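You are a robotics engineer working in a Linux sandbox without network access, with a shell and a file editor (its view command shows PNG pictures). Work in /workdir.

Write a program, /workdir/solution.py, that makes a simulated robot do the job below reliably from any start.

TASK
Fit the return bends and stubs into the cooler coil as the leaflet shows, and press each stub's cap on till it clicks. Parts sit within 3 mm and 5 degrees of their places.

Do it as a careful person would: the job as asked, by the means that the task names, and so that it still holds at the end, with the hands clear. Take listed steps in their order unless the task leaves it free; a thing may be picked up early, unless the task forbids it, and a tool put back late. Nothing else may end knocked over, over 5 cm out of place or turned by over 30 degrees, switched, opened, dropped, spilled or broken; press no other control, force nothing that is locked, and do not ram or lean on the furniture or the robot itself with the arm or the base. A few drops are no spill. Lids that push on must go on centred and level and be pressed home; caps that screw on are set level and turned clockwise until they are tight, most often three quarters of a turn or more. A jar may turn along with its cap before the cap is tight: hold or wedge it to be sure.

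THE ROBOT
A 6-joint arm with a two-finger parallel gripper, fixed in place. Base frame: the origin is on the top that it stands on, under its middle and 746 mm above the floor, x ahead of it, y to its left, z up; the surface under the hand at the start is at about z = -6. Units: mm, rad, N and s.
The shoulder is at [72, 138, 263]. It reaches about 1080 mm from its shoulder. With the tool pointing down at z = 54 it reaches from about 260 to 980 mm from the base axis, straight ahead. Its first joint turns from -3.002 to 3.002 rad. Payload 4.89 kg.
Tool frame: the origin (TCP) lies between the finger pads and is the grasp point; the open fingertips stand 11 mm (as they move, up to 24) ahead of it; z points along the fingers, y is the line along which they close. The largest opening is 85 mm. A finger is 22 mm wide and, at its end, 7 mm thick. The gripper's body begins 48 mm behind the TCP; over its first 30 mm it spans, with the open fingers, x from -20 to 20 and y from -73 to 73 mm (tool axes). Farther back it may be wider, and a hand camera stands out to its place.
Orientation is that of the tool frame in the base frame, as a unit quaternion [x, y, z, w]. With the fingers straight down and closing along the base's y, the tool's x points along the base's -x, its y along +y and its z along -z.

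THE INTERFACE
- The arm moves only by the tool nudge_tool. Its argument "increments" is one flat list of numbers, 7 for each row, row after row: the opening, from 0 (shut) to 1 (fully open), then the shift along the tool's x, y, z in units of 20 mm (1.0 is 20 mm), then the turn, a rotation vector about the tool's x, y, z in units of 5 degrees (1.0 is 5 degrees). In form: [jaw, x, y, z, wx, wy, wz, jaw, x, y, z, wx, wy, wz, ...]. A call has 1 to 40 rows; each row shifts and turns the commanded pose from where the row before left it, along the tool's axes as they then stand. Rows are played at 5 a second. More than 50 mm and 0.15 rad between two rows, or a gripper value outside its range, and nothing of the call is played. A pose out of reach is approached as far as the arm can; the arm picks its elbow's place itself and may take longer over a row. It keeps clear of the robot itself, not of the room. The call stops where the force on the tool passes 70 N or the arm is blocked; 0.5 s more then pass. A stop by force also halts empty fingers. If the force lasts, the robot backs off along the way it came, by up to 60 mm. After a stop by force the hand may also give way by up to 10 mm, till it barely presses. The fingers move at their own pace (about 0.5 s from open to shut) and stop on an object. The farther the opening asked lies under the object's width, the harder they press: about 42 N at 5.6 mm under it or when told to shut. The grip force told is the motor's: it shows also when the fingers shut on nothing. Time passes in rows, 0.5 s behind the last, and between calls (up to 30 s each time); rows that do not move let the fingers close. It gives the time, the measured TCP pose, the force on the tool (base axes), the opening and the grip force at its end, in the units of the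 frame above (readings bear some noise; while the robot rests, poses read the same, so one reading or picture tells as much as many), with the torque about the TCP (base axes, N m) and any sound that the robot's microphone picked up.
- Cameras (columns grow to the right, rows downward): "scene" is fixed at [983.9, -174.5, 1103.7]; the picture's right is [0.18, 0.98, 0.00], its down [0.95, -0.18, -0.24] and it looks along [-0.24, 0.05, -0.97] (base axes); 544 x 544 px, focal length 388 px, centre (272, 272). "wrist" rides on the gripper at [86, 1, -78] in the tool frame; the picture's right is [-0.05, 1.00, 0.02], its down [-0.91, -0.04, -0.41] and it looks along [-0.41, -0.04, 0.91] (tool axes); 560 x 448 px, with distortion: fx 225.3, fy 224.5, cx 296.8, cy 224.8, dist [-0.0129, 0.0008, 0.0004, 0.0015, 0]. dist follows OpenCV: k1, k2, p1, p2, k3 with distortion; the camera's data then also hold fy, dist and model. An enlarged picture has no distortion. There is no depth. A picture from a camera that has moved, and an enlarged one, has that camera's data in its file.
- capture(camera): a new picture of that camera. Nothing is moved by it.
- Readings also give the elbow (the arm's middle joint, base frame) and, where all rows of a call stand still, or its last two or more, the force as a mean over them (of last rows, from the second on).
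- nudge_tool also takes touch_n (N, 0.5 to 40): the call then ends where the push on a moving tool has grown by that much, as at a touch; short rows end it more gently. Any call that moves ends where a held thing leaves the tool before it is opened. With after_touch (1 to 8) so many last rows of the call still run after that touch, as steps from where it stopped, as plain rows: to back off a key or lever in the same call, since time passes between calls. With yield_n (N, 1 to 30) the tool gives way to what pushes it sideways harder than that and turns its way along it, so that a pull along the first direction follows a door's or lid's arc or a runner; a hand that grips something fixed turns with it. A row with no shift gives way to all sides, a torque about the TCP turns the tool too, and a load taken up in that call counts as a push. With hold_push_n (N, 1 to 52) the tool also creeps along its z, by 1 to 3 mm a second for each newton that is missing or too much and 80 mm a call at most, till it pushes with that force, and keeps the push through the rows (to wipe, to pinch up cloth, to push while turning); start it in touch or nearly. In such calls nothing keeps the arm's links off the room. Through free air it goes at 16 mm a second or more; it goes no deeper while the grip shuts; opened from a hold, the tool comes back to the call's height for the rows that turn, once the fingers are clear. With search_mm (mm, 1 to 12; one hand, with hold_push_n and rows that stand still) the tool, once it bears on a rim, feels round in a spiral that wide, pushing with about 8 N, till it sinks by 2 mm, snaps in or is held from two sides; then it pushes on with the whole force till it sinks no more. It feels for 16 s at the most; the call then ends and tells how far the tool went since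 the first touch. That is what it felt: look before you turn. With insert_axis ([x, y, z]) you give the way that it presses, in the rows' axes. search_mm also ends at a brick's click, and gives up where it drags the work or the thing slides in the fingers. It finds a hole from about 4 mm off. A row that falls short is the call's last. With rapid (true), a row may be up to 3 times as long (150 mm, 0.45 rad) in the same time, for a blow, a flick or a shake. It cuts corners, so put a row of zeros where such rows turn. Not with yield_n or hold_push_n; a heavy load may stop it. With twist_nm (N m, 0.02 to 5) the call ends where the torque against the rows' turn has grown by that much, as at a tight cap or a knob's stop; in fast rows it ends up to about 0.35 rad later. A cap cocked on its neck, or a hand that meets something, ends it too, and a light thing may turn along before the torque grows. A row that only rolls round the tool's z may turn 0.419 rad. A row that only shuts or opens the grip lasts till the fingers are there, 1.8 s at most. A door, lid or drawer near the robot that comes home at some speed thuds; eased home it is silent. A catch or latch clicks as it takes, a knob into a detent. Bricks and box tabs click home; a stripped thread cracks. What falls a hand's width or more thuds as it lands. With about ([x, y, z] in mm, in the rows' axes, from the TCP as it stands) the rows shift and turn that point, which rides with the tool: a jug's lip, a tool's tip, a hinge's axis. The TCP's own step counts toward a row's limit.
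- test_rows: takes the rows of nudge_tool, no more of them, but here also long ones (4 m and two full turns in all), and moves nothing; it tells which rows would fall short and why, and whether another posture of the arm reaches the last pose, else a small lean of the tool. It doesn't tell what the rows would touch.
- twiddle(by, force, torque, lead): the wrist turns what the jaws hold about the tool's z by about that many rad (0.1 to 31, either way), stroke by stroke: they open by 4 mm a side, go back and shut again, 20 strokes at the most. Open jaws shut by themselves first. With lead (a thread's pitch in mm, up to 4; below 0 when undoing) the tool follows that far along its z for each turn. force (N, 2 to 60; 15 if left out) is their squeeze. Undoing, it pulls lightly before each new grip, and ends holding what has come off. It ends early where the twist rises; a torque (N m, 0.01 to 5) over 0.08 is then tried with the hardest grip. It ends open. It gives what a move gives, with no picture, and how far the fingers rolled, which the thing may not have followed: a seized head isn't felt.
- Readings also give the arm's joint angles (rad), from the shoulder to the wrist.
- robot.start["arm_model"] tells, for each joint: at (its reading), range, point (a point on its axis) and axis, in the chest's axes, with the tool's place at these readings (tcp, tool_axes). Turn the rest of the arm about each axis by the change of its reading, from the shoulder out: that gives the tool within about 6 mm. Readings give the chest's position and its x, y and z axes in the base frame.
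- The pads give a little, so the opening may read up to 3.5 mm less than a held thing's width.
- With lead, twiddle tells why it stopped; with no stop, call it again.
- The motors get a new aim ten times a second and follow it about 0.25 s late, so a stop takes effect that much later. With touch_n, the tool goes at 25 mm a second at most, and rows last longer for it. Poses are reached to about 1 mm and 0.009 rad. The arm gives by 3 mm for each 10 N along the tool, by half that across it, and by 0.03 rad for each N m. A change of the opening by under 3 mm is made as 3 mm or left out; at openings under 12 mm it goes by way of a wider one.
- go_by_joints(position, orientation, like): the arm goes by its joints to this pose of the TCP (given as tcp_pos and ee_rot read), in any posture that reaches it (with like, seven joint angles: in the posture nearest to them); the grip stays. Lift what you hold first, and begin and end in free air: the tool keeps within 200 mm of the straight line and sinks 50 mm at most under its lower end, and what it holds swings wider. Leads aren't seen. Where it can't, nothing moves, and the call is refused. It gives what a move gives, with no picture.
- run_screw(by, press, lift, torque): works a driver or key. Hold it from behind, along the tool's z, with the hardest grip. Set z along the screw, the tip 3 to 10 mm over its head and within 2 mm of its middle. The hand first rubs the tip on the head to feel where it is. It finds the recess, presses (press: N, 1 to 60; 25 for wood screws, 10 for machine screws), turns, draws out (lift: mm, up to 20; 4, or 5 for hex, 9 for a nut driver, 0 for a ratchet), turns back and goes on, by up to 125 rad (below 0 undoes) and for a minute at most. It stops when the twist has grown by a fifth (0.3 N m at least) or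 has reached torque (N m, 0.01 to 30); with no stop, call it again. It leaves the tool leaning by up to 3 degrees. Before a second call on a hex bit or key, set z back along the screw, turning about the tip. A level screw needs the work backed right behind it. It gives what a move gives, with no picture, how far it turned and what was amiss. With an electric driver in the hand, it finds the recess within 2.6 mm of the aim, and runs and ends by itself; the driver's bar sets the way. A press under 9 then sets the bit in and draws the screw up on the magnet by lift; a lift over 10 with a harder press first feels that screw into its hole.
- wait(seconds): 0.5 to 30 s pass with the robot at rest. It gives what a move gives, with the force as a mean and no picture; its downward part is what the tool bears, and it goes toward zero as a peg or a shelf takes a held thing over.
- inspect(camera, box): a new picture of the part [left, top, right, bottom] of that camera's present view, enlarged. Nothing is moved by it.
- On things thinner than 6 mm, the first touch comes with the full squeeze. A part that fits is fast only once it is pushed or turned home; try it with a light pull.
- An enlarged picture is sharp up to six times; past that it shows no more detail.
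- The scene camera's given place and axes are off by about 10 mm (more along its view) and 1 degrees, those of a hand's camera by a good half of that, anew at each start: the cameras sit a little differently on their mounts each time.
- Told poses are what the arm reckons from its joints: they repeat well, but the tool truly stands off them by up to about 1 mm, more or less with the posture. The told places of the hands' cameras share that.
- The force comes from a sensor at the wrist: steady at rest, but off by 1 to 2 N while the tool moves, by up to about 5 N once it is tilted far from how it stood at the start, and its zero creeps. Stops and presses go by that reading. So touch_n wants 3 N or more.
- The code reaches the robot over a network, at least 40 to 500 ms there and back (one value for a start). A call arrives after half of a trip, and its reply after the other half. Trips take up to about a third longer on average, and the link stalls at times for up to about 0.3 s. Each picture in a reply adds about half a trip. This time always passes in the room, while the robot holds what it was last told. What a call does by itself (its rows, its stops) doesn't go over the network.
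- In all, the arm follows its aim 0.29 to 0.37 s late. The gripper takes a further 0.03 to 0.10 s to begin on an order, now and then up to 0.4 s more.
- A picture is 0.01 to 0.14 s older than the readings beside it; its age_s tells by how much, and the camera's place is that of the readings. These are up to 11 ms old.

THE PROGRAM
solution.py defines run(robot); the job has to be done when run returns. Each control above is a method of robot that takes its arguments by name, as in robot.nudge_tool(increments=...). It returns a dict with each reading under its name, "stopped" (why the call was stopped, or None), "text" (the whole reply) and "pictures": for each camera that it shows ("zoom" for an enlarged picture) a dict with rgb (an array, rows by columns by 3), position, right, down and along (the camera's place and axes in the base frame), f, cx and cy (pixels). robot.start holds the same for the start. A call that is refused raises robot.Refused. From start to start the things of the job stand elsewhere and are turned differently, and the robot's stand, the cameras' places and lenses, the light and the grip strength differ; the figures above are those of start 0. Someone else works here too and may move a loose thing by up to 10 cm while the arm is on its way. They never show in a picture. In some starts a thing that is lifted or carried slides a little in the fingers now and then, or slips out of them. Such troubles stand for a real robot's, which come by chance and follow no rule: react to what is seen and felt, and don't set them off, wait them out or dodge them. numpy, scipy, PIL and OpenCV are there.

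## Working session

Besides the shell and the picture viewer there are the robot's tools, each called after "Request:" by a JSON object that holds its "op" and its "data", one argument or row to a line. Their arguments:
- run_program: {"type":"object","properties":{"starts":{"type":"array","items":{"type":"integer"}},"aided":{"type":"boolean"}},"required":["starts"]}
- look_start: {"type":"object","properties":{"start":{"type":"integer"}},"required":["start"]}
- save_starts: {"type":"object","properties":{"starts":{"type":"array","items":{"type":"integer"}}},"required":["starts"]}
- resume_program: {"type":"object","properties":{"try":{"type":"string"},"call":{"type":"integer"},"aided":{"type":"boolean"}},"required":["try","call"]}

Start 0 reads:
time: 0.0
tcp_pos: [513.4, 96.3, 360.3]
ee_rot: [0.0, 1.0, 0.0, 0.0]
contact_force: [0.0, 0.0, 0.0]
wrist_torque: [0.0, 0.0, 0.0]
opening: 85.3
gripper_force: 0.0
joint angles: [-0.084, -0.091, 0.0, 1.878, 1.785, 1.571, -0.084]
elbow: [21.9, 10.0, 685.8]
chest position: [-0.1, -0.0, 262.9]
chest axes: [[1.0, -0.0001, 0.0], [0.0001, 1.0, 0.0], [0.0, 0.0, 1.0]]
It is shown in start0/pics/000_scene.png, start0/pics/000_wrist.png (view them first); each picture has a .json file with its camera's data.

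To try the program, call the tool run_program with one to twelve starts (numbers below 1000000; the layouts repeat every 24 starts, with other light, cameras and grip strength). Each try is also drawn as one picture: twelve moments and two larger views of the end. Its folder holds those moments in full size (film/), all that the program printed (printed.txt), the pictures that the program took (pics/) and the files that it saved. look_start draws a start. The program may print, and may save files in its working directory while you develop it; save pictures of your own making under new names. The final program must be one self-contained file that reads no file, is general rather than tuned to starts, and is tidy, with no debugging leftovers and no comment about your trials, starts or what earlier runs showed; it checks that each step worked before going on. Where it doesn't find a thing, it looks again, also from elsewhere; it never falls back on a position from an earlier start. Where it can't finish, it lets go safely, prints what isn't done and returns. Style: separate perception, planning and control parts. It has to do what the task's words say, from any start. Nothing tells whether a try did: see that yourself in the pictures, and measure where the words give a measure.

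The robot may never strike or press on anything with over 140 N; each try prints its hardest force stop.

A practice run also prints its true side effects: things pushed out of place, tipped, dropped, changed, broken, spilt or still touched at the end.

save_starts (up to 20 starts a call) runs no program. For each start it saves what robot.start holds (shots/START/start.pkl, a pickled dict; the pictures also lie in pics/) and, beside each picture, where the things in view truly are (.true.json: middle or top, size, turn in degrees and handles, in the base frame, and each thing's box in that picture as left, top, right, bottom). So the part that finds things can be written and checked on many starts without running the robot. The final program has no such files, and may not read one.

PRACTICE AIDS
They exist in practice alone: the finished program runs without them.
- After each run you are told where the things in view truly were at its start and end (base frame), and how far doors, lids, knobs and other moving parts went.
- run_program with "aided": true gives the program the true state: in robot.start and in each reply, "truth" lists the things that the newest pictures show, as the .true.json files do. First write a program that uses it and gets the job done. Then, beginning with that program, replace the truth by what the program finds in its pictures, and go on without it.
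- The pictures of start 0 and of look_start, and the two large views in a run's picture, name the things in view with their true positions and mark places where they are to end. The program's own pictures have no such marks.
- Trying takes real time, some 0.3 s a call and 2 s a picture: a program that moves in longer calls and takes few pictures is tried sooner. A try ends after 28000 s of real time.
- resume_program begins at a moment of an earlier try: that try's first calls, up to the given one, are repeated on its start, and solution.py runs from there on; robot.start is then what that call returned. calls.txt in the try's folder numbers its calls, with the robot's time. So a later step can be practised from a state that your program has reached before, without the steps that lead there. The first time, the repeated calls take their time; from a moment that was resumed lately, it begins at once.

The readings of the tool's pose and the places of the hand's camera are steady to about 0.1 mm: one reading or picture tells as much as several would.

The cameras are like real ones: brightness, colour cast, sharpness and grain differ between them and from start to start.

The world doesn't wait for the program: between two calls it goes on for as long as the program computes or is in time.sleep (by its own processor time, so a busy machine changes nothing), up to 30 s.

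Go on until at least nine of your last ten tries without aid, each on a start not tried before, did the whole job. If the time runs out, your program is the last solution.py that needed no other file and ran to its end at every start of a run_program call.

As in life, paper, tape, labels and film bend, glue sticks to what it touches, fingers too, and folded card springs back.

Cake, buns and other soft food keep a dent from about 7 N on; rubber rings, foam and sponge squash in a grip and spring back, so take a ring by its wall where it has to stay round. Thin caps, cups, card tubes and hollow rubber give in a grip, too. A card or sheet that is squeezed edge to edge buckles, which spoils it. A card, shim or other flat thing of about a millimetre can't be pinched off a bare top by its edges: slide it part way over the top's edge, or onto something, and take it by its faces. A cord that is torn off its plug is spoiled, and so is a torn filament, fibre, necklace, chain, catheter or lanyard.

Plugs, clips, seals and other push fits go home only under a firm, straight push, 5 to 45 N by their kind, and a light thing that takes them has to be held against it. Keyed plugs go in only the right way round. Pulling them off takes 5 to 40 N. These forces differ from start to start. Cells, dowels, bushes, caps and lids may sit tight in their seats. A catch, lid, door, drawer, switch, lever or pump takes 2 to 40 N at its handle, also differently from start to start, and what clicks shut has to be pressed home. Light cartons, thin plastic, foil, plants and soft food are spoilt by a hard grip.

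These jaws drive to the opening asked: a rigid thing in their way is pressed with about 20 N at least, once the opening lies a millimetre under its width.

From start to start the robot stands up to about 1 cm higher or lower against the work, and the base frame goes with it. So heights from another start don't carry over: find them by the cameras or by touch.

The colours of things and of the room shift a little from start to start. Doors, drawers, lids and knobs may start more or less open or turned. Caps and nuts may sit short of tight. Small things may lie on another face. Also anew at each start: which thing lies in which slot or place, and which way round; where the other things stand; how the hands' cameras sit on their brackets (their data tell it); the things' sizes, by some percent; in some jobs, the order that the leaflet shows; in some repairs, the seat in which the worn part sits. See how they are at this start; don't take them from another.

```bash
cd /workdir; ls -laR . | head -50; cat start0/pics/*.json; nproc; python3 -c "import cv2, scipy, numpy; print(cv2.__version__, scipy.__version__, numpy.__version__)"
```

```text
.:
total 16
drwxr-xr-x  4 agent agent 4096 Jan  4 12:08 .
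drwxr-xr-x 22 root  root  4096 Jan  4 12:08 ..
drwxr-xr-x  2 agent agent 4096 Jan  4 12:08 pics
drwxr-xr-x  3 agent agent 4096 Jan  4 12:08 start0

./pics:
total 8
drwxr-xr-x 2 agent agent 4096 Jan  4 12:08 .
drwxr-xr-x 4 agent agent 4096 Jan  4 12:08 ..

./start0:
total 12
drwxr-xr-x 3 agent agent 4096 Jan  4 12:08 .
drwxr-xr-x 4 agent agent 4096 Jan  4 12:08 ..
drwxr-xr-x 2 agent agent 4096 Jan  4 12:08 pics

./start0/pics:
total 868
drwxr-xr-x 2 agent agent   4096 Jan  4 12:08 .
drwxr-xr-x 3 agent agent   4096 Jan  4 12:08 ..
-rw-r--r-- 1 agent agent    196 Jan  1  1970 000_scene.json
-rw-r--r-- 1 agent agent 497244 Jan  1  1970 000_scene.png
-rw-r--r-- 1 agent agent    272 Jan  1  1970 000_wrist.json
-rw-r--r-- 1 agent agent 371869 Jan  1  1970 000_wrist.png
{"position": [983.9, -174.5, 1103.7], "right": [0.1849, 0.9827, 0.0], "down": [0.9529, -0.1793, -0.2447], "along": [-0.2404, 0.0452, -0.9696], "f": 388.1, "cx": 272.0, "cy": 272.0, "age_s": 0.092}{"position": [427.2, 96.5, 437.8], "right": [0.0516, 0.9985, -0.019], "down": [0.9097, -0.039, 0.4136], "along": [0.4122, -0.0385, -0.9103], "f": 225.3, "cx": 296.8, "cy": 224.8, "fy": 224.5, "dist": [-0.0129, 0.0008, 0.0004, 0.0015, 0], "model": "radial", "age_s": 0.052}2
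4.12.0 1.16.1 2.3.5
```

View /workdir/start0/pics/000_scene.png

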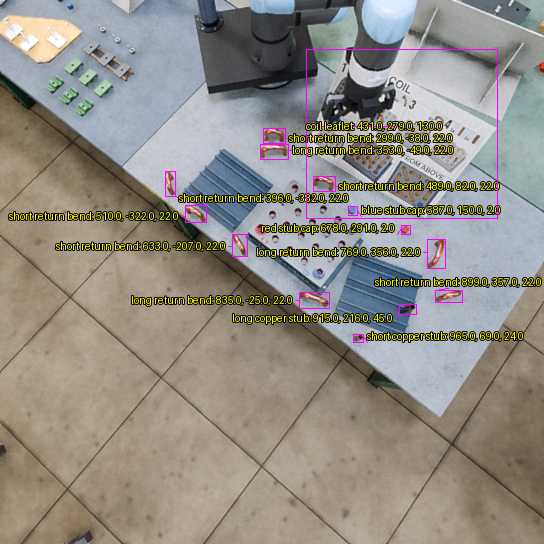

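View /workdir/start0/pics/000_wrist.png

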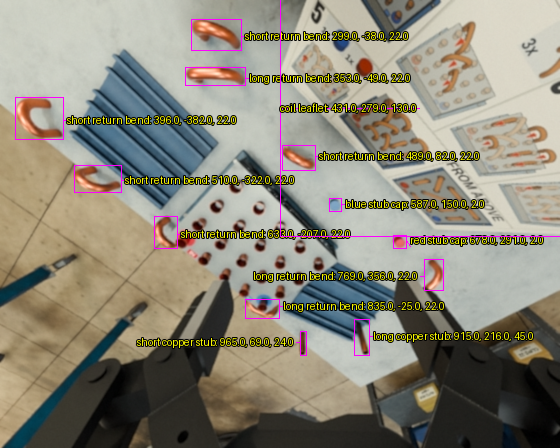

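Request:
{"op": "save_starts", "data": {
  "starts": [0,1,2,3,4,5,6,7,8,9,10,11]
}}

```text
shots/0: start.pkl, pics/000_scene.true.json, pics/000_wrist.true.json
shots/1: start.pkl, pics/000_scene.true.json, pics/000_wrist.true.json
shots/2: start.pkl, pics/000_scene.true.json, pics/000_wrist.true.json
shots/3: start.pkl, pics/000_scene.true.json, pics/000_wrist.true.json
shots/4: start.pkl, pics/000_scene.true.json, pics/000_wrist.true.json
shots/5: start.pkl, pics/000_scene.true.json, pics/000_wrist.true.json
shots/6: start.pkl, pics/000_scene.true.json, pics/000_wrist.true.json
shots/7: start.pkl, pics/000_scene.true.json, pics/000_wrist.true.json
shots/8: start.pkl, pics/000_scene.true.json, pics/000_wrist.true.json
shots/9: start.pkl, pics/000_scene.true.json, pics/000_wrist.true.json
shots/10: start.pkl, pics/000_scene.true.json, pics/000_wrist.true.json
shots/11: start.pkl, pics/000_scene.true.json, pics/000_wrist.true.json
```

```bash
cd /workdir; ls shots/0 shots/0/pics; cat shots/0/pics/000_scene.true.json; echo; python3 -c "
import pickle
d=pickle.load(open('shots/0/start.pkl','rb'))
for k,v in d.items():
    if k!='pictures': print(k,':',v)
print({k:(v if k!='rgb' else v.shape) for k,v in d['pictures']['wrist'].items()})
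"
```

```text
shots/0:
pics
start.pkl

shots/0/pics:
000_scene.json
000_scene.png
000_scene.true.json
000_wrist.json
000_wrist.png
000_wrist.true.json
{"time_s": 0.0, "things": [{"name": "long return bend", "centre": [769.0, 356.0, 22.0], "size": [89.0, 16.0, 56.0], "yaw": 146.0, "tilt": 0, "foot_top_z": [-6.0, 50.0], "box": [427, 239, 445, 268]}, {"name": "short return bend", "centre": [299.0, -38.0, 22.0], "size": [67.0, 16.0, 56.0], "yaw": -105.0, "tilt": 0, "foot_top_z": [-6.0, 50.0], "box": [263, 128, 285, 143]}, {"name": "short return bend", "centre": [489.0, 82.0, 22.0], "size": [67.0, 16.0, 56.0], "yaw": -120.0, "tilt": 0, "foot_top_z": [-6.0, 50.0], "box": [313, 176, 335, 191]}, {"name": "short return bend", "centre": [396.0, -382.0, 22.0], "size": [67.0, 16.0, 56.0], "yaw": -4.0, "tilt": 0, "foot_top_z": [-6.0, 50.0], "box": [165, 171, 175, 196]}, {"name": "long return bend", "centre": [353.0, -49.0, 22.0], "size": [89.0, 16.0, 56.0], "yaw": -95.0, "tilt": 0, "foot_top_z": [-6.0, 50.0], "box": [260, 144, 288, 159]}, {"name": "short return bend", "centre": [899.0, 357.0, 22.0], "size": [67.0, 16.0, 56.0], "yaw": 95.0, "tilt": 0, "foot_top_z": [-6.0, 50.0], "box": [435, 290, 462, 302]}, {"name": "short return bend", "centre": [510.0, -322.0, 22.0], "size": [67.0, 16.0, 56.0], "yaw": 49.0, "tilt": 0, "foot_top_z": [-6.0, 50.0], "box": [185, 205, 206, 222]}, {"name": "short return bend", "centre": [633.0, -207.0, 22.0], "size": [67.0, 16.0, 56.0], "yaw": 20.0, "tilt": 0, "foot_top_z": [-6.0, 50.0], "box": [232, 234, 247, 256]}, {"name": "long return bend", "centre": [835.0, -25.0, 22.0], "size": [89.0, 16.0, 56.0], "yaw": -122.0, "tilt": 0, "foot_top_z": [-6.0, 50.0], "box": [299, 292, 329, 308]}, {"name": "short copper stub", "centre": [965.0, 69.0, 24.0], "size":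 [16.0, 16.0, 61.0], "yaw": -166.0, "tilt": 0, "foot_top_z": [-6.0, 55.0], "box": [353, 334, 363, 342]}, {"name": "long copper stub", "centre": [915.0, 216.0, 45.0], "size": [16.0, 16.0, 92.0], "yaw": -154.0, "tilt": 0, "foot_top_z": [-1.0, 91.0], "box": [399, 304, 416, 314]}, {"name": "red stub cap", "centre": [678.0, 291.0, 2.0], "size": [22.0, 22.0, 16.0], "yaw": 164.0, "tilt": 0, "foot_top_z": [-6.0, 10.0], "box": [401, 225, 410, 234]}, {"name": "blue stub cap", "centre": [587.0, 150.0, 2.0], "size": [22.0, 22.0, 16.0], "yaw": 162.0, "tilt": 0, "foot_top_z": [-6.0, 10.0], "box": [348, 206, 357, 215]}, {"name": "coil leaflet", "centre": [431.0, 279.0, 130.0], "size": [431.0, 197.0, 272.0], "yaw": 46.0, "tilt": 0, "foot_top_z": [-6.0, 266.0], "box": [306, 49, 497, 218]}]}
stopped : None
text : time: 0.0
tcp_pos: [513.4, 96.3, 360.3]
ee_rot: [0.0, 1.0, 0.0, 0.0]
contact_force: [0.0, 0.0, 0.0]
wrist_torque: [0.0, 0.0, 0.0]
opening: 85.3
gripper_force: 0.0
joint angles: [-0.084, -0.091, 0.0, 1.878, 1.785, 1.571, -0.084]
elbow: [21.9, 10.0, 685.8]
chest position: [-0.1, -0.0, 262.9]
chest axes: [[1.0, -0.0001, 0.0], [0.0001, 1.0, 0.0], [0.0, 0.0, 1.0]]
time : 0.0
tcp_pos : [513.4, 96.3, 360.3]
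ee_rot : [0.0, 1.0, 0.0, 0.0]
contact_force : [0.0, 0.0, 0.0]
wrist_torque : [0.0, 0.0, 0.0]
opening : 85.3
gripper_force : 0.0
joint angles : [-0.084, -0.091, 0.0, 1.878, 1.785, 1.571, -0.084]
elbow : [21.9, 10.0, 685.8]
chest position : [-0.1, -0.0, 262.9]
chest axes : [[1.0, -0.0001, 0.0], [0.0001, 1.0, 0.0], [0.0, 0.0, 1.0]]
arm_model : {'at': [-0.0843, -0.09163, 0.0, 1.87815, 1.786, 1.5708, -0.0836], 'range': [[-2.96706, 2.96706], [-1.65806, 1.95477], [0.0, 0.0], [0.03491, 2.86234], [-1.15192, 4.76475], [-2.96706, 2.96706], [-3.05433, 3.05433]], 'point': [[60.0, 0.0, 0.0], [71.6, 137.5, 0.0], [71.6, 137.5, 0.0], [21.8, 10.2, 423.3], [403.4, -22.0, 339.3], [414.1, 104.5, 339.3], [513.7, 96.1, 239.3]], 'axis': [[0.0, 0.0, 1.0], [0.0842, 0.9964, 0.0], [0.0, 0.0, 0.0], [0.0842, 0.9964, 0.0], [-0.0842, -0.9964, 0.0], [-0.9964, 0.0842, 0.0005], [-0.0005, 0.0, -1.0]], 'slides': [False, False, False, False, False, False, False], 'tcp': [513.6, 96.1, 97.2], 'tool_axes': [[-1.0, 0.0007, 0.0005], [0.0007, 1.0, 0.0], [-0.0005, 0.0, -1.0]]}
{'position': array([427.2,  96.5, 437.8]), 'right': array([ 0.0516,  0.9985, -0.019 ]), 'down': array([ 0.9097, -0.039 ,  0.4136]), 'along': array([ 0.4122, -0.0385, -0.9103]), 'f': 225.3, 'cx': 296.8, 'cy': 224.8, 'fy': 224.5, 'dist': array([-0.0129,  0.0008,  0.0004,  0.0015,  0.    ]), 'model': 'radial', 'age_s': 0.052, 'rgb': (448, 560, 3)}
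```

Request:
{"op": "save_starts", "data": {
  "starts": [12,13,14,15,16,17,18,19,20,21,22,23]
}}

```text
shots/12: start.pkl, pics/000_scene.true.json, pics/000_wrist.true.json
shots/13: start.pkl, pics/000_scene.true.json, pics/000_wrist.true.json
shots/14: start.pkl, pics/000_scene.true.json, pics/000_wrist.true.json
shots/15: start.pkl, pics/000_scene.true.json, pics/000_wrist.true.json
shots/16: start.pkl, pics/000_scene.true.json, pics/000_wrist.true.json
shots/17: start.pkl, pics/000_scene.true.json, pics/000_wrist.true.json
shots/18: start.pkl, pics/000_scene.true.json, pics/000_wrist.true.json
shots/19: start.pkl, pics/000_scene.true.json, pics/000_wrist.true.json
shots/20: start.pkl, pics/000_scene.true.json, pics/000_wrist.true.json
shots/21: start.pkl, pics/000_scene.true.json, pics/000_wrist.true.json
shots/22: start.pkl, pics/000_scene.true.json, pics/000_wrist.true.json
shots/23: start.pkl, pics/000_scene.true.json, pics/000_wrist.true.json
```

```bash
cd /workdir; mkdir -p v; python3 -c "
import pickle, numpy as np, cv2
for g in range(2):
  ims=[]
  for s in range(12*g,12*g+12):
    d=pickle.load(open(f'shots/{s}/start.pkl','rb'))
    im=d['pictures']['scene']['rgb'][:,:,::-1].copy()
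    im=cv2.resize(im,(500,500))
    cv2.putText(im,str(s),(10,490),0,1,(0,0,255),2)
    ims.append(im)
    print(s,d['tcp_pos'],d['ee_rot'],d['pictures']['scene']['position'],d['pictures']['scene']['along'],d['pictures']['scene']['f'],d['pictures']['scene']['rgb'].shape, d['pictures']['wrist']['f'], d['pictures']['wrist']['position']-d['tcp_pos'])
  cv2.imwrite(f'v/scenes{g}.png',np.vstack([np.hstack(ims[i*4:i*4+4]) for i in range(3)]))
"
```

```text
0 [513.4, 96.3, 360.3] [0.0, 1.0, 0.0, 0.0] [ 983.9 -174.5 1103.7] [-0.2404  0.0452 -0.9696] 388.1 (544, 544, 3) 225.3 [-86.2   0.2  77.5]
1 [325.3, -346.8, 311.0] [-0.001, 1.0, -0.001, -0.001] [1371.2  121.9  863.5] [-0.6109 -0.3147 -0.7265] 530.7 (544, 544, 3) 233.6 [-80.9  -2.9  75.9]
2 [434.2, 213.1, 300.5] [0.0, 1.0, 0.0, 0.0] [1491.9  -92.1  705.9] [-0.7616 -0.1247 -0.636 ] 478.9 (544, 544, 3) 210.3 [-75.6  -0.4  75.4]
3 [644.1, -19.7, 277.8] [0.0, 1.0, 0.0, 0.0] [ 895.  -465.9 1144. ] [-0.2056  0.1348 -0.9693] 384.6 (544, 544, 3) 175.7 [-78.5  -4.   77.8]
4 [279.0, -418.9, 302.8] [0.001, 1.0, 0.0, 0.0] [ 876.5  -51.4 1124.1] [-0.2217 -0.0218 -0.9749] 482.0 (544, 544, 3) 186.7 [-80.4   1.   78.2]
5 [471.2, 7.8, 309.8] [-0.001, 1.0, 0.0, 0.0] [ 709.8 -582.8 1082.1] [ 0.0733  0.2407 -0.9678] 441.8 (544, 544, 3) 224.2 [-79.7  -3.2  75.2]
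6 [411.0, -149.5, 284.4] [0.0, 1.0, 0.001, 0.0] [ 904.  -132.1 1098.3] [-0.2014  0.1359 -0.97  ] 507.2 (544, 544, 3) 201.8 [-78.5  -1.9  79. ]
7 [557.4, 245.3, 320.4] [0.0, 1.0, 0.0, 0.0] [ 897.8  -96.4 1098.8] [-0.2274  0.1218 -0.9662] 462.8 (544, 544, 3) 214.6 [-77.8  -4.6  74. ]
8 [621.1, 123.0, 353.1] [0.0, 1.0, 0.0, 0.0] [ 291.4 -872.  1217.9] [ 0.1461  0.2564 -0.9555] 337.9 (544, 544, 3) 179.4 [-78.9   3.2  77.1]
9 [596.8, 119.5, 284.5] [-0.001, 1.0, -0.002, 0.0] [ 682.8 -746.5 1369.8] [-0.1234  0.2548 -0.9591] 718.7 (544, 544, 3) 219.6 [-82.7   0.4  73. ]
10 [600.4, 212.5, 273.2] [0.0, 1.0, 0.0, 0.0] [ 972.4  -90.1 1084. ] [-0.3222 -0.0475 -0.9455] 451.2 (544, 544, 3) 188.9 [-77.4   2.5  72.5]
11 [617.8, -110.8, 277.2] [0.0, 1.0, 0.0, 0.0] [ 996.7   29.7 1016.1] [-0.378   0.0796 -0.9224] 446.9 (544, 544, 3) 213.3 [-81.8  -0.3  78.3]
12 [412.5, 143.2, 316.9] [0.0, 1.0, 0.0, 0.0] [ 562.3 -991.5  899.7] [ 0.1975  0.6085 -0.7686] 560.5 (544, 544, 3) 225.7 [-78.8   1.2  79.6]
13 [451.7, 294.8, 353.2] [-0.001, 1.0, 0.0, 0.0] [ 901.7 -375.  1184.8] [-0.2105  0.2243 -0.9515] 455.9 (544, 544, 3) 205.8 [-82.3  -0.5  77.8]
14 [293.4, 319.8, 353.1] [0.0, 1.0, 0.0, 0.001] [ 436.2 -948.9 1020.2] [ 0.2514  0.5207 -0.8159] 526.6 (544, 544, 3) 204.7 [-81.9   1.8  73.2]
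15 [413.8, 324.5, 372.0] [0.0, 1.0, 0.0, 0.0] [1133.6 -296.8 1426.6] [-0.35    0.1212 -0.9289] 669.1 (544, 544, 3) 202.7 [-79.4   0.7  77.8]
16 [442.9, 311.6, 299.8] [0.0, 1.0, 0.0, -0.001] [1033.7 -203.3 1451.1] [-0.2399  0.1034 -0.9653] 684.9 (544, 544, 3) 213.2 [-75.8  -7.5  76.4]
17 [465.7, -173.1, 336.4] [0.0, 1.0, -0.001, 0.001] [ 884.   258.9 1472.4] [-0.1113 -0.1781 -0.9777] 706.2 (544, 544, 3) 227.6 [-77.8   1.4  72.7]
18 [294.7, -508.7, 320.6] [0.0, 1.0, 0.0, 0.0] [ 846.9 -270.8 1101.5] [-0.2004 -0.1265 -0.9715] 481.0 (544, 544, 3) 221.1 [-82.9  -2.6  76.5]
19 [353.5, 290.6, 380.1] [0.001, 1.0, 0.0, -0.001] [ 738.8  125.1 1119.4] [-0.148  -0.0362 -0.9883] 387.6 (544, 544, 3) 224.2 [-76.9  -4.7  72.8]
20 [526.1, 93.7, 333.9] [0.001, 1.0, 0.0, -0.001] [ 911.  -459.1 1086.9] [-0.259   0.1891 -0.9472] 469.1 (544, 544, 3) 188.4 [-78.    0.6  73. ]
21 [560.3, 113.7, 283.1] [0.001, 1.0, 0.0, -0.001] [1059.1 -432.5 1414.8] [-0.2096  0.2228 -0.9521] 653.3 (544, 544, 3) 256.4 [-79.6   2.2  78.3]
22 [590.2, 104.3, 365.6] [0.0, 1.0, -0.001, 0.001] [ 667.  -768.6 1388. ] [ 0.0205  0.385  -0.9227] 701.6 (544, 544, 3) 216.9 [-82.   -0.2  75.2]
23 [502.9, 364.8, 313.6] [0.0, 1.0, 0.0, -0.001] [ 687.5  804.1 1406.2] [-0.1262 -0.2076 -0.97  ] 670.1 (544, 544, 3) 186.5 [-80.6  -6.3  78.4]
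```

View /workdir/v/scenes0.png

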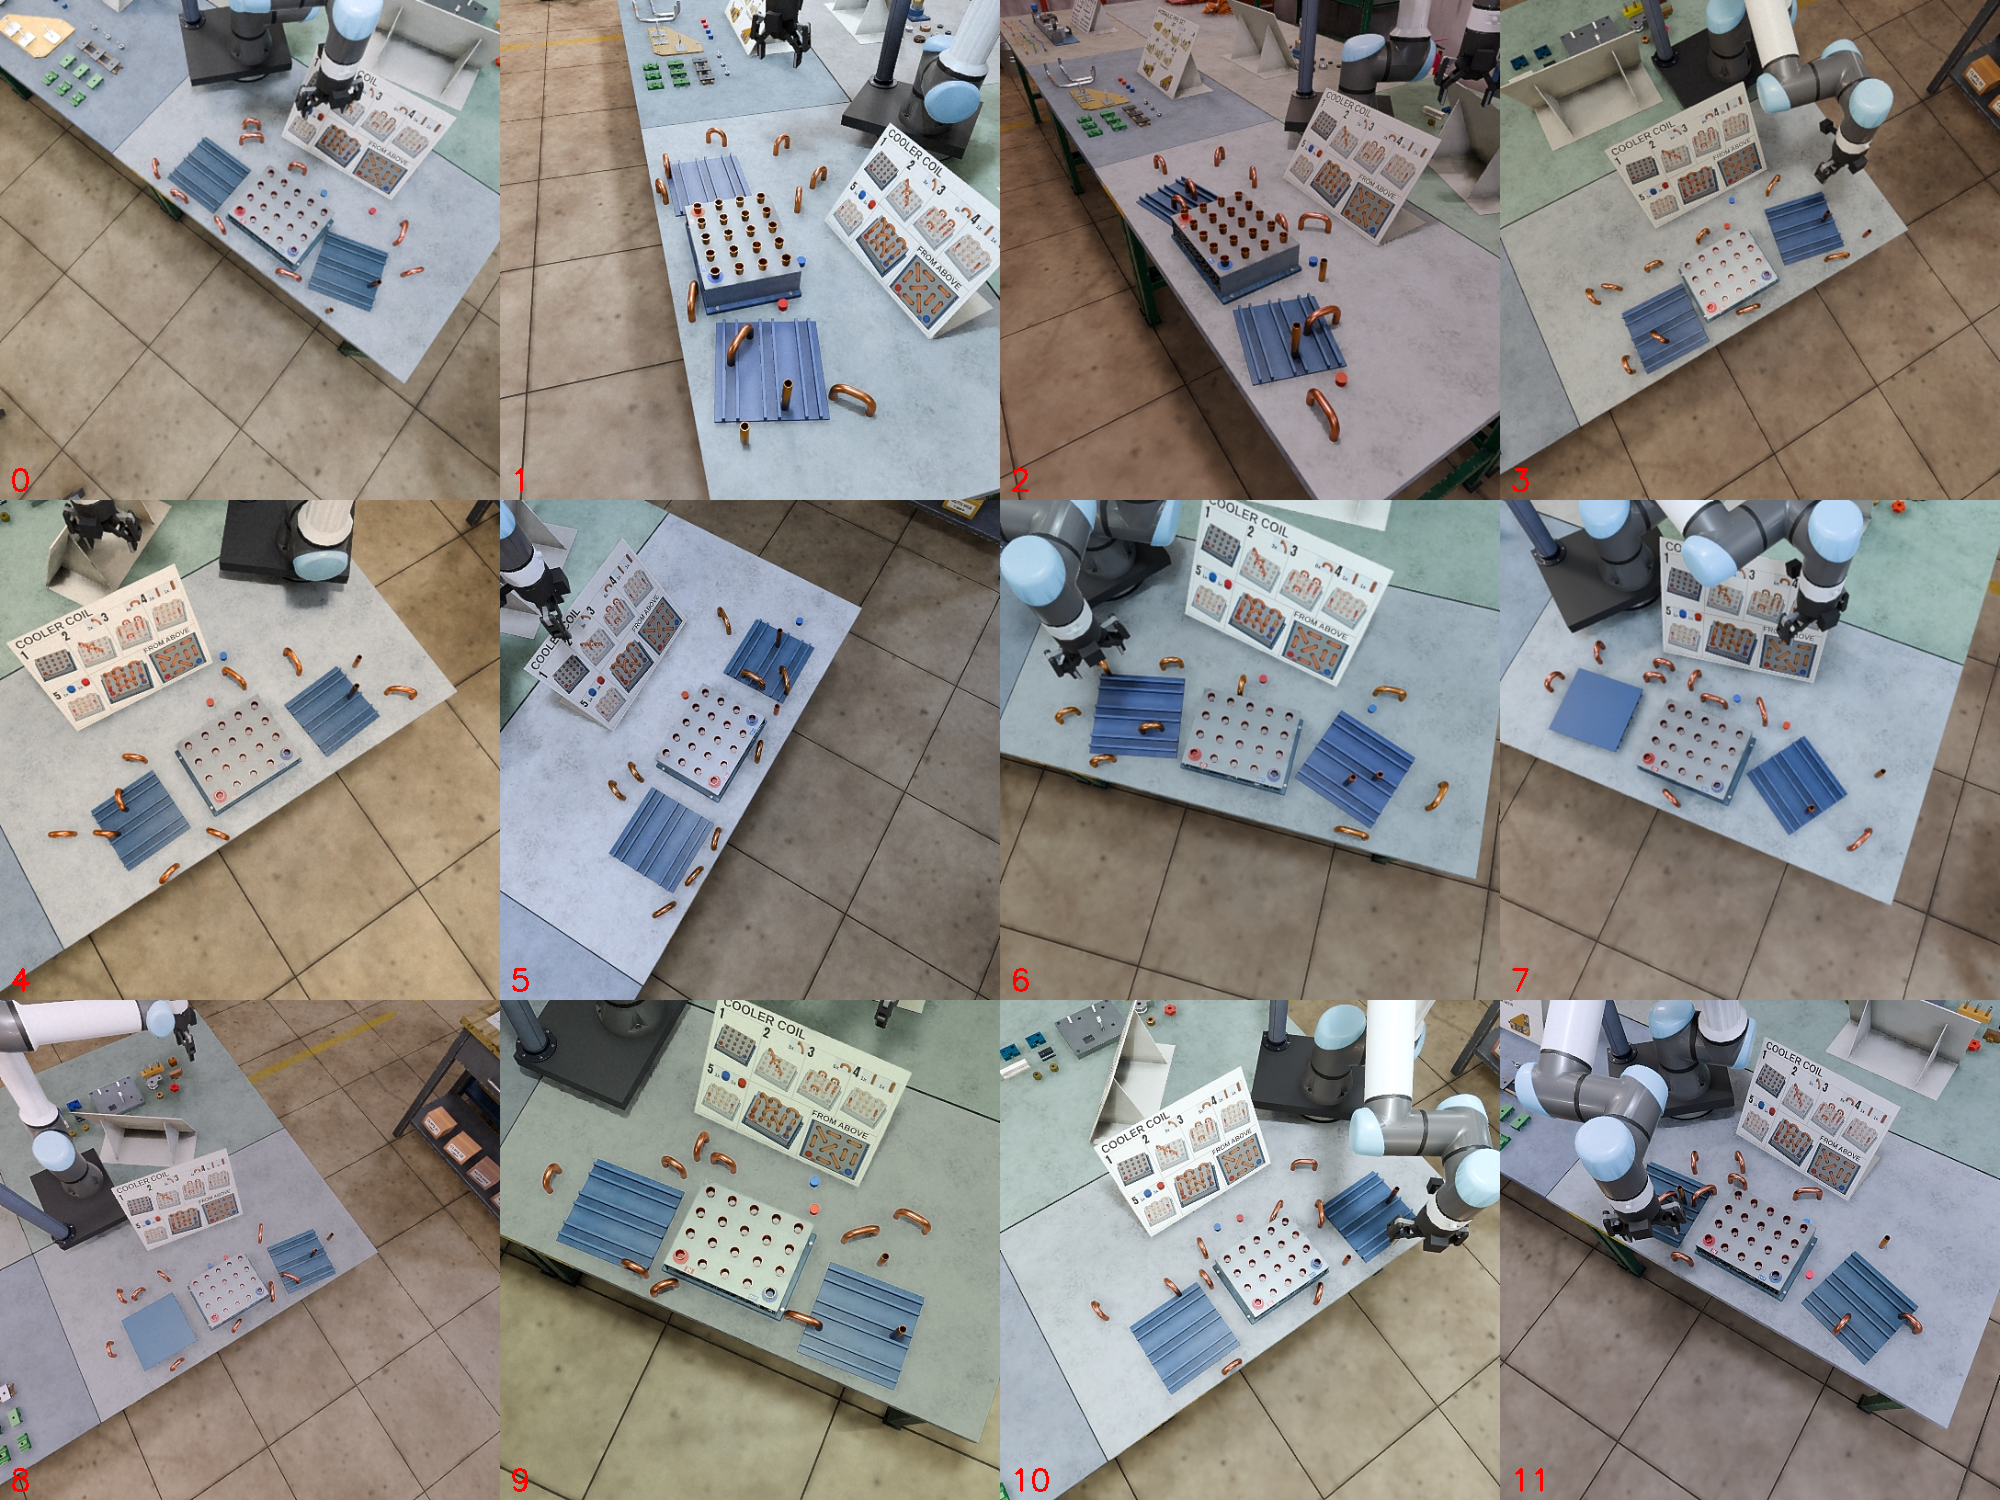

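View /workdir/v/scenes1.png

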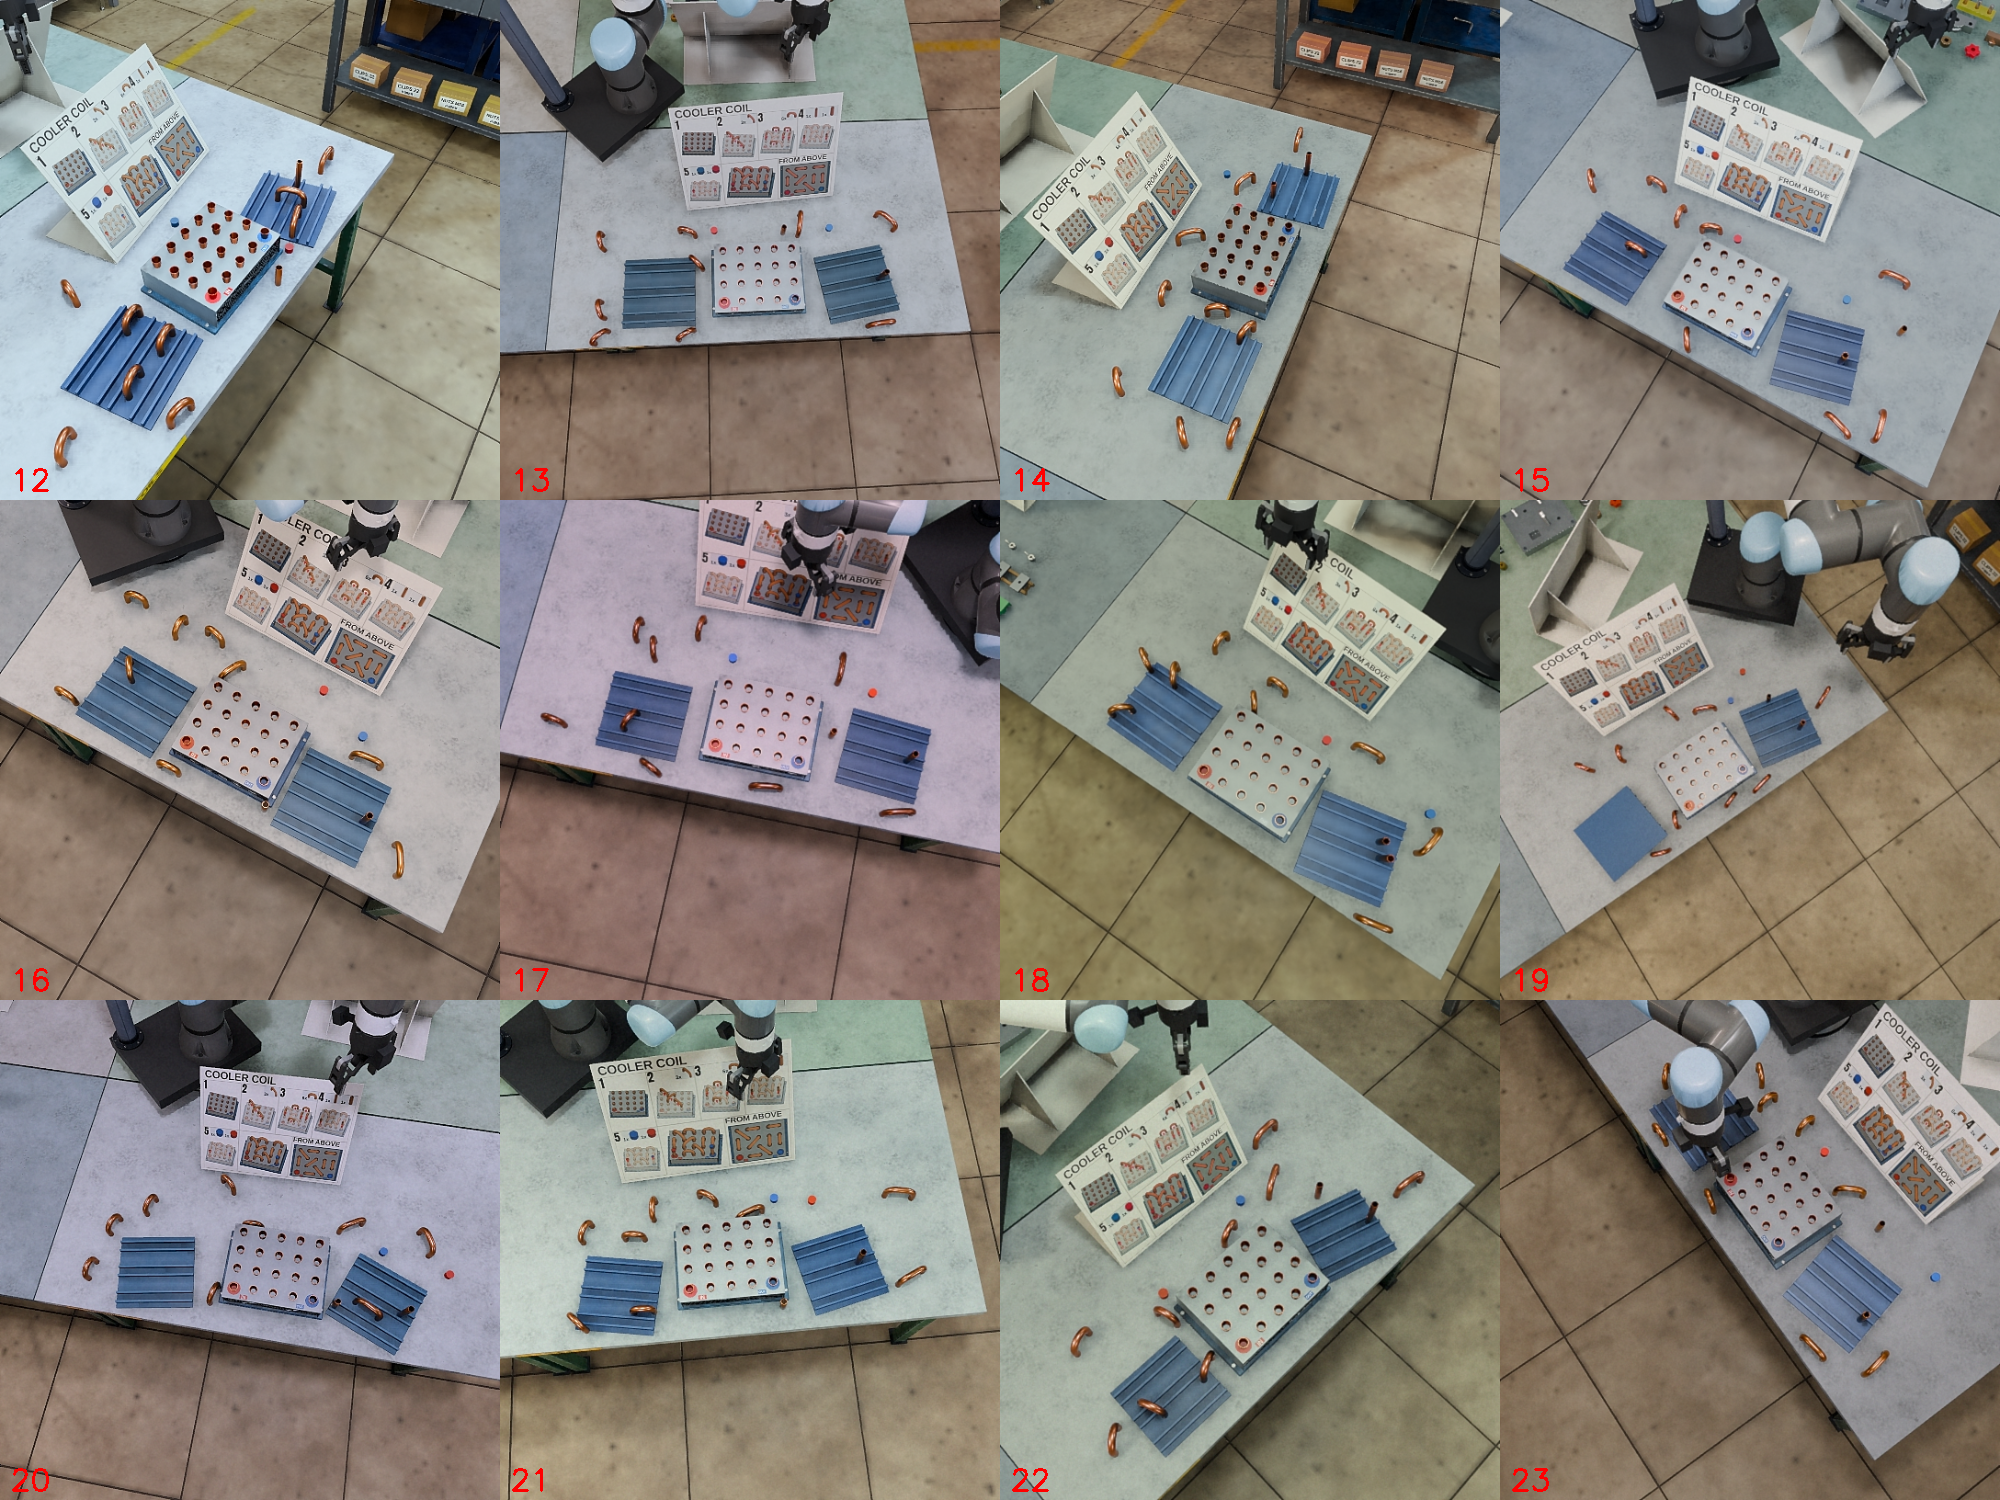

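```bash
cd /workdir; python3 -c "
import json, numpy as np
for s in range(24):
    T={}
    for c in ('scene','wrist'):
        for t in json.load(open(f'shots/{s}/pics/000_{c}.true.json'))['things']:
            T[(t['name'],tuple(t['centre']))]=t
    print('==',s,len(T))
    from collections import defaultdict
    g=defaultdict(list)
    for k,t in sorted(T.items()): g[(t['name'],tuple(t['size']))].append((int(np.hypot(*t['centre'][:2])),int(t['foot_top_z'][0]))+((t['tilt'],) if t['tilt'] else ()))
    print('; '.join(f'{k[0].replace(\" return bend\",\"B\").replace(\" copper stub\",\"S\")} {[int(x) for x in k[1]]} {str(v).replace(\" \",\"\")}' for k,v in g.items()))
"
cat > solution.py <<'E'
import numpy as np, pickle
def run(robot):
    tr = robot.start['truth']
    print(tr)
    t=[t for t in (tr['things'] if isinstance(tr,dict) else tr) if t['name']=='coil leaflet'][0]
    p=robot.start['pictures']['scene']
    def proj(X):
        d=np.array(X)-p['position']; return np.array([p['cx']+p['f']*(d@p['right'])/(d@p['along']),p['cy']+p['f']*(d@p['down'])/(d@p['along'])]), p['f']/(d@p['along'])
    c,s=proj(t['centre'])
    r=s*240
    o=robot.inspect(camera='scene',box=[int(max(0,c[0]-r)),int(max(0,c[1]-r)),int(min(544,c[0]+r)),int(min(544,c[1]+r))])
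    print(o['text']); print({k:(v if k!='rgb' else v.shape) for k,v in o['pictures']['zoom'].items()})
    for dx in (-1,1):
      for dy in (-1,1):
        cc=c+s*np.array([dx*100,dy*60]); r=s*120
        o=robot.inspect(camera='scene',box=[int(max(0,cc[0]-r)),int(max(0,cc[1]-r)),int(min(544,cc[0]+r)),int(min(544,cc[1]+r))])
    o=robot.inspect(camera='wrist',box=[0,0,560,448])
    print(o['text']); print({k:(v if k!='rgb' else v.shape) for k,v in o['pictures']['zoom'].items()})
    o=robot.inspect(camera='wrist',box=[200,100,400,300])
    print(o['text']); print({k:(v if k!='rgb' else v.shape) for k,v in o['pictures']['zoom'].items()})
    o=robot.inspect(camera='wrist',box=[100,100,400,200])
    print(o['text']); print({k:(v if k!='rgb' else v.shape) for k,v in o['pictures']['zoom'].items()})
E
```

```text
== 0 14
blue stub cap [22, 22, 16] [(605,-6)]; coil leaflet [431, 197, 272] [(513,-6)]; longS [16, 16, 92] [(940,-1)]; longB [89, 16, 56] [(356,-6),(847,-6),(835,-6)]; red stub cap [22, 22, 16] [(737,-6)]; shortS [16, 16, 61] [(967,-6)]; shortB [67, 16, 56] [(301,-6),(550,-6),(495,-6),(603,-6),(665,-6),(967,-6)]
== 1 14
bend rack [214, 210, 18] [(678,0)]; blue stub cap [22, 22, 16] [(654,0)]; longS [16, 16, 92] [(983,5)]; longB [88, 16, 56] [(907,0),(923,5),(923,0)]; red stub cap [22, 22, 16] [(783,0)]; shortS [16, 16, 61] [(1070,0)]; shortB [67, 16, 56] [(437,0),(625,0),(401,0),(504,0),(774,5),(806,0)]
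== 2 15
blue stub cap [22, 22, 16] [(701,-8)]; coil leaflet [393, 180, 248] [(403,-8)]; die set leaflet [393, 180, 248] [(418,-8)]; longS [16, 16, 90] [(975,-3)]; longB [86, 16, 55] [(571,-8),(889,-8,4),(1087,-8)]; red stub cap [22, 22, 16] [(1009,-8)]; shortS [16, 16, 60] [(749,-8)]; shortB [66, 16, 55] [(478,-8),(667,-8),(456,-8),(642,-3),(710,-3),(608,-8)]
== 3 14
bend rack [211, 207, 18] [(676,-7)]; blue stub cap [21, 21, 15] [(520,-7)]; longS [15, 15, 86] [(687,-1)]; longB [83, 15, 53] [(501,-7),(893,-7),(818,-7)]; red stub cap [21, 21, 15] [(611,-7)]; shortS [15, 15, 58] [(807,-7)]; shortB [63, 15, 53] [(934,-7),(884,-7),(650,-7),(778,-7),(987,-1),(1086,-7)]
== 4 15
blue stub cap [21, 21, 15] [(413,-2)]; coil leaflet [404, 185, 255] [(607,-2)]; die set leaflet [404, 185, 255] [(559,-2)]; longS [15, 15, 86] [(479,3)]; longB [83, 15, 53] [(368,-2),(522,-2),(458,-2)]; red stub cap [21, 21, 15] [(545,-2)]; shortS [15, 15, 57] [(396,-2)]; shortB [63, 15, 53] [(777,-2),(880,3),(858,-2),(968,-2,6),(1030,-2),(984,-2)]
== 5 14
blue stub cap [21, 21, 15] [(1056,-6)]; coil leaflet [401, 184, 253] [(530,-6)]; longS [15, 15, 86] [(970,-1)]; longB [83, 15, 52] [(843,-6),(873,-1),(961,-1)]; red stub cap [21, 21, 15] [(676,-6)]; shortS [15, 15, 57] [(929,-6)]; shortB [63, 15, 52] [(534,-6),(803,-6),(564,-6),(819,-6),(828,-6),(883,-6)]
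== 6 14
bend rack [214, 210, 18] [(448,-8)]; blue stub cap [20, 20, 15] [(811,-8)]; longS [15, 15, 84] [(868,-2)]; longB [81, 15, 51] [(833,-8),(958,-8),(1047,-8)]; red stub cap [20, 20, 15] [(543,-8)]; shortS [15, 15, 56] [(910,-2)]; shortB [61, 15, 51] [(307,-8,9),(442,-8),(359,-8),(499,-2),(556,-8),(519,-8)]
== 7 15
bend rack [195, 191, 17] [(799,-9)]; blue stub cap [20, 20, 15] [(512,-9)]; coil leaflet [437, 200, 276] [(403,-9)]; longS [15, 15, 85] [(871,-4)]; longB [82, 15, 52] [(485,-9),(588,-9),(1006,-9)]; red stub cap [20, 20, 15] [(661,-9)]; shortS [15, 15, 56] [(929,-9)]; shortB [62, 15, 52] [(265,-9),(391,-9),(321,-9),(352,-9),(401,-9),(691,-9)]
== 8 12
die set leaflet [415, 190, 262] [(366,0)]; longS [15, 15, 84] [(984,5)]; longB [81, 15, 51] [(881,0),(765,0),(929,5)]; shortS [15, 15, 56] [(1043,0)]; shortB [62, 15, 51] [(636,0),(464,0),(490,0),(792,0),(499,0),(838,0)]
== 9 15
blue stub cap [21, 21, 16] [(615,0)]; coil leaflet [414, 190, 261] [(482,0)]; die set leaflet [414, 190, 261] [(606,0)]; longS [16, 16, 89] [(970,5)]; longB [86, 16, 54] [(835,-1,4),(770,0),(839,0)]; red stub cap [21, 21, 16] [(657,0)]; shortS [16, 16, 59] [(842,0)]; shortB [65, 16, 54] [(413,0),(401,0),(611,5),(383,0),(445,0),(661,0)]
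== 10 14
bend rack [214, 209, 16] [(451,-8)]; blue stub cap [20, 20, 15] [(581,-8)]; longS [15, 15, 84] [(430,-3)]; longB [81, 15, 51] [(290,-8),(439,-8),(464,-8)]; red stub cap [20, 20, 15] [(521,-8)]; shortS [15, 15, 56] [(584,-8)]; shortB [62, 15, 51] [(658,-8),(676,-8),(727,-8),(794,-8,6),(961,-8),(909,-8)]
== 11 13
bend rack [211, 207, 17] [(409,-2)]; longS [15, 15, 86] [(411,3)]; longB [83, 15, 53] [(401,-2,4),(418,3),(535,-2)]; red stub cap [21, 21, 15] [(719,-2)]; shortS [15, 15, 57] [(774,-2)]; shortB [63, 15, 53] [(285,-2),(330,-2),(386,-2),(584,-2),(867,3),(960,-2,6)]
== 12 15
blue stub cap [20, 20, 15] [(657,-3)]; coil leaflet [437, 201, 276] [(570,-3)]; die set leaflet [437, 201, 276] [(495,-3)]; longS [15, 15, 85] [(971,2)]; longB [82, 15, 52] [(941,2),(942,2),(1071,-3)]; red stub cap [20, 20, 15] [(921,-3)]; shortS [15, 15, 56] [(898,-3)]; shortB [62, 15, 52] [(694,-3),(477,-3),(708,2),(634,2),(815,-3),(716,2)]
== 13 15
blue stub cap [21, 21, 15] [(784,-5)]; coil leaflet [454, 208, 287] [(499,-5)]; die set leaflet [454, 208, 287] [(445,-5)]; longS [15, 15, 86] [(986,0)]; longB [83, 15, 53] [(704,-5),(921,-5),(1067,-5)]; red stub cap [21, 21, 15] [(543,-5)]; shortS [15, 15, 57] [(683,-5)]; shortB [63, 15, 53] [(492,-5),(694,-5),(513,-5),(771,-5),(614,-5,6),(797,-5)]
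== 14 13
blue stub cap [20, 20, 15] [(797,-5)]; die set leaflet [439, 201, 277] [(362,-5)]; longS [15, 15, 84] [(1013,-1)]; longB [81, 15, 51] [(643,-5),(828,-5),(1050,-5)]; shortS [15, 15, 56] [(892,-1)]; shortB [62, 15, 52] [(589,-5),(768,-5),(592,-5),(859,-5),(727,-5),(806,-5,6)]
== 15 14
blue stub cap [20, 20, 15] [(811,-9)]; die set leaflet [424, 195, 268] [(386,-9)]; longS [15, 15, 83] [(945,-3)]; longB [80, 15, 51] [(825,-9),(1078,-9),(1108,-9)]; red stub cap [20, 20, 15] [(585,-9)]; shortS [15, 15, 56] [(940,-9)]; shortB [61, 15, 51] [(528,-9),(458,-9),(528,-9),(646,-3),(560,-9),(844,-9)]
== 16 14
blue stub cap [21, 21, 16] [(773,-3)]; coil leaflet [439, 201, 277] [(505,-3)]; longS [16, 16, 88] [(930,1)]; longB [85, 16, 54] [(467,-3),(824,-3),(1042,-3)]; red stub cap [21, 21, 16] [(627,-3)]; shortS [16, 16, 58] [(803,-3)]; shortB [64, 16, 54] [(231,-3),(310,-3),(362,-3),(419,1),(522,-3),(664,-3)]
== 17 14
blue stub cap [20, 20, 15] [(642,-9)]; coil leaflet [454, 208, 287] [(481,-9)]; longS [15, 15, 84] [(454,-4)]; longB [81, 15, 51] [(408,-9),(576,-9),(717,-9)]; red stub cap [20, 20, 15] [(374,-9)]; shortS [15, 15, 56] [(519,-9)]; shortB [62, 15, 52] [(706,-9),(824,-9),(855,-9),(915,-4),(913,-9),(1084,-9)]
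== 18 14
blue stub cap [22, 22, 16] [(515,-7)]; coil leaflet [420, 193, 265] [(460,-7)]; longS [16, 16, 93] [(672,-2)]; longB [89, 16, 57] [(484,-7),(582,-7),(808,-7)]; red stub cap [22, 22, 16] [(547,-7)]; shortS [16, 16, 62] [(638,-2)]; shortB [68, 16, 57] [(740,-7),(609,-7),(680,-7),(865,-7,6),(938,-7,6),(1011,-2)]
== 19 14
bend rack [204, 200, 17] [(490,-3)]; blue stub cap [20, 20, 15] [(414,-3)]; longS [15, 15, 84] [(503,2)]; longB [81, 15, 51] [(434,-3),(473,-3),(668,-3)]; red stub cap [20, 20, 15] [(310,-3)]; shortS [15, 15, 56] [(400,2)]; shortB [62, 15, 51] [(533,-3),(729,-3),(725,-3),(832,-3),(821,-3),(927,-3)]
== 20 14
blue stub cap [20, 20, 15] [(823,-3)]; coil leaflet [392, 180, 247] [(406,-3)]; longS [15, 15, 85] [(973,2)]; longB [82, 15, 52] [(720,-3),(880,-3),(920,2)]; red stub cap [20, 20, 15] [(978,-3)]; shortS [15, 15, 57] [(873,2)]; shortB [62, 15, 52] [(606,-3),(526,-3),(737,-3),(465,-3),(603,-3),(762,-3)]
== 21 14
blue stub cap [21, 21, 15] [(701,-3)]; coil leaflet [447, 205, 282] [(449,-3)]; longS [15, 15, 86] [(964,2)]; longB [82, 15, 52] [(690,-3),(958,-3),(1084,-3)]; red stub cap [21, 21, 15] [(780,-3)]; shortS [15, 15, 57] [(915,-3)]; shortB [63, 15, 52] [(549,-3),(539,-3),(591,-3),(772,-3,6),(586,-3),(776,2)]
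== 22 14
blue stub cap [22, 22, 17] [(691,-4)]; coil leaflet [402, 184, 254] [(502,-4)]; longS [17, 17, 93] [(997,1)]; longB [90, 17, 57] [(773,-4),(771,-4),(1100,-4)]; red stub cap [22, 22, 17] [(572,-4)]; shortS [17, 17, 62] [(878,-4)]; shortB [68, 17, 57] [(497,-4),(713,-4),(715,1),(609,-4),(746,-4,5),(672,-4)]
== 23 14
bend rack [201, 197, 16] [(445,-9)]; blue stub cap [20, 20, 15] [(794,-9)]; longS [15, 15, 84] [(852,-4)]; longB [81, 15, 51] [(548,-9),(955,-9),(913,-9)]; red stub cap [20, 20, 15] [(437,-9)]; shortS [15, 15, 56] [(647,-9)]; shortB [62, 15, 52] [(370,-9),(271,-9),(329,-9),(441,-9),(621,-9),(551,-9)]
```

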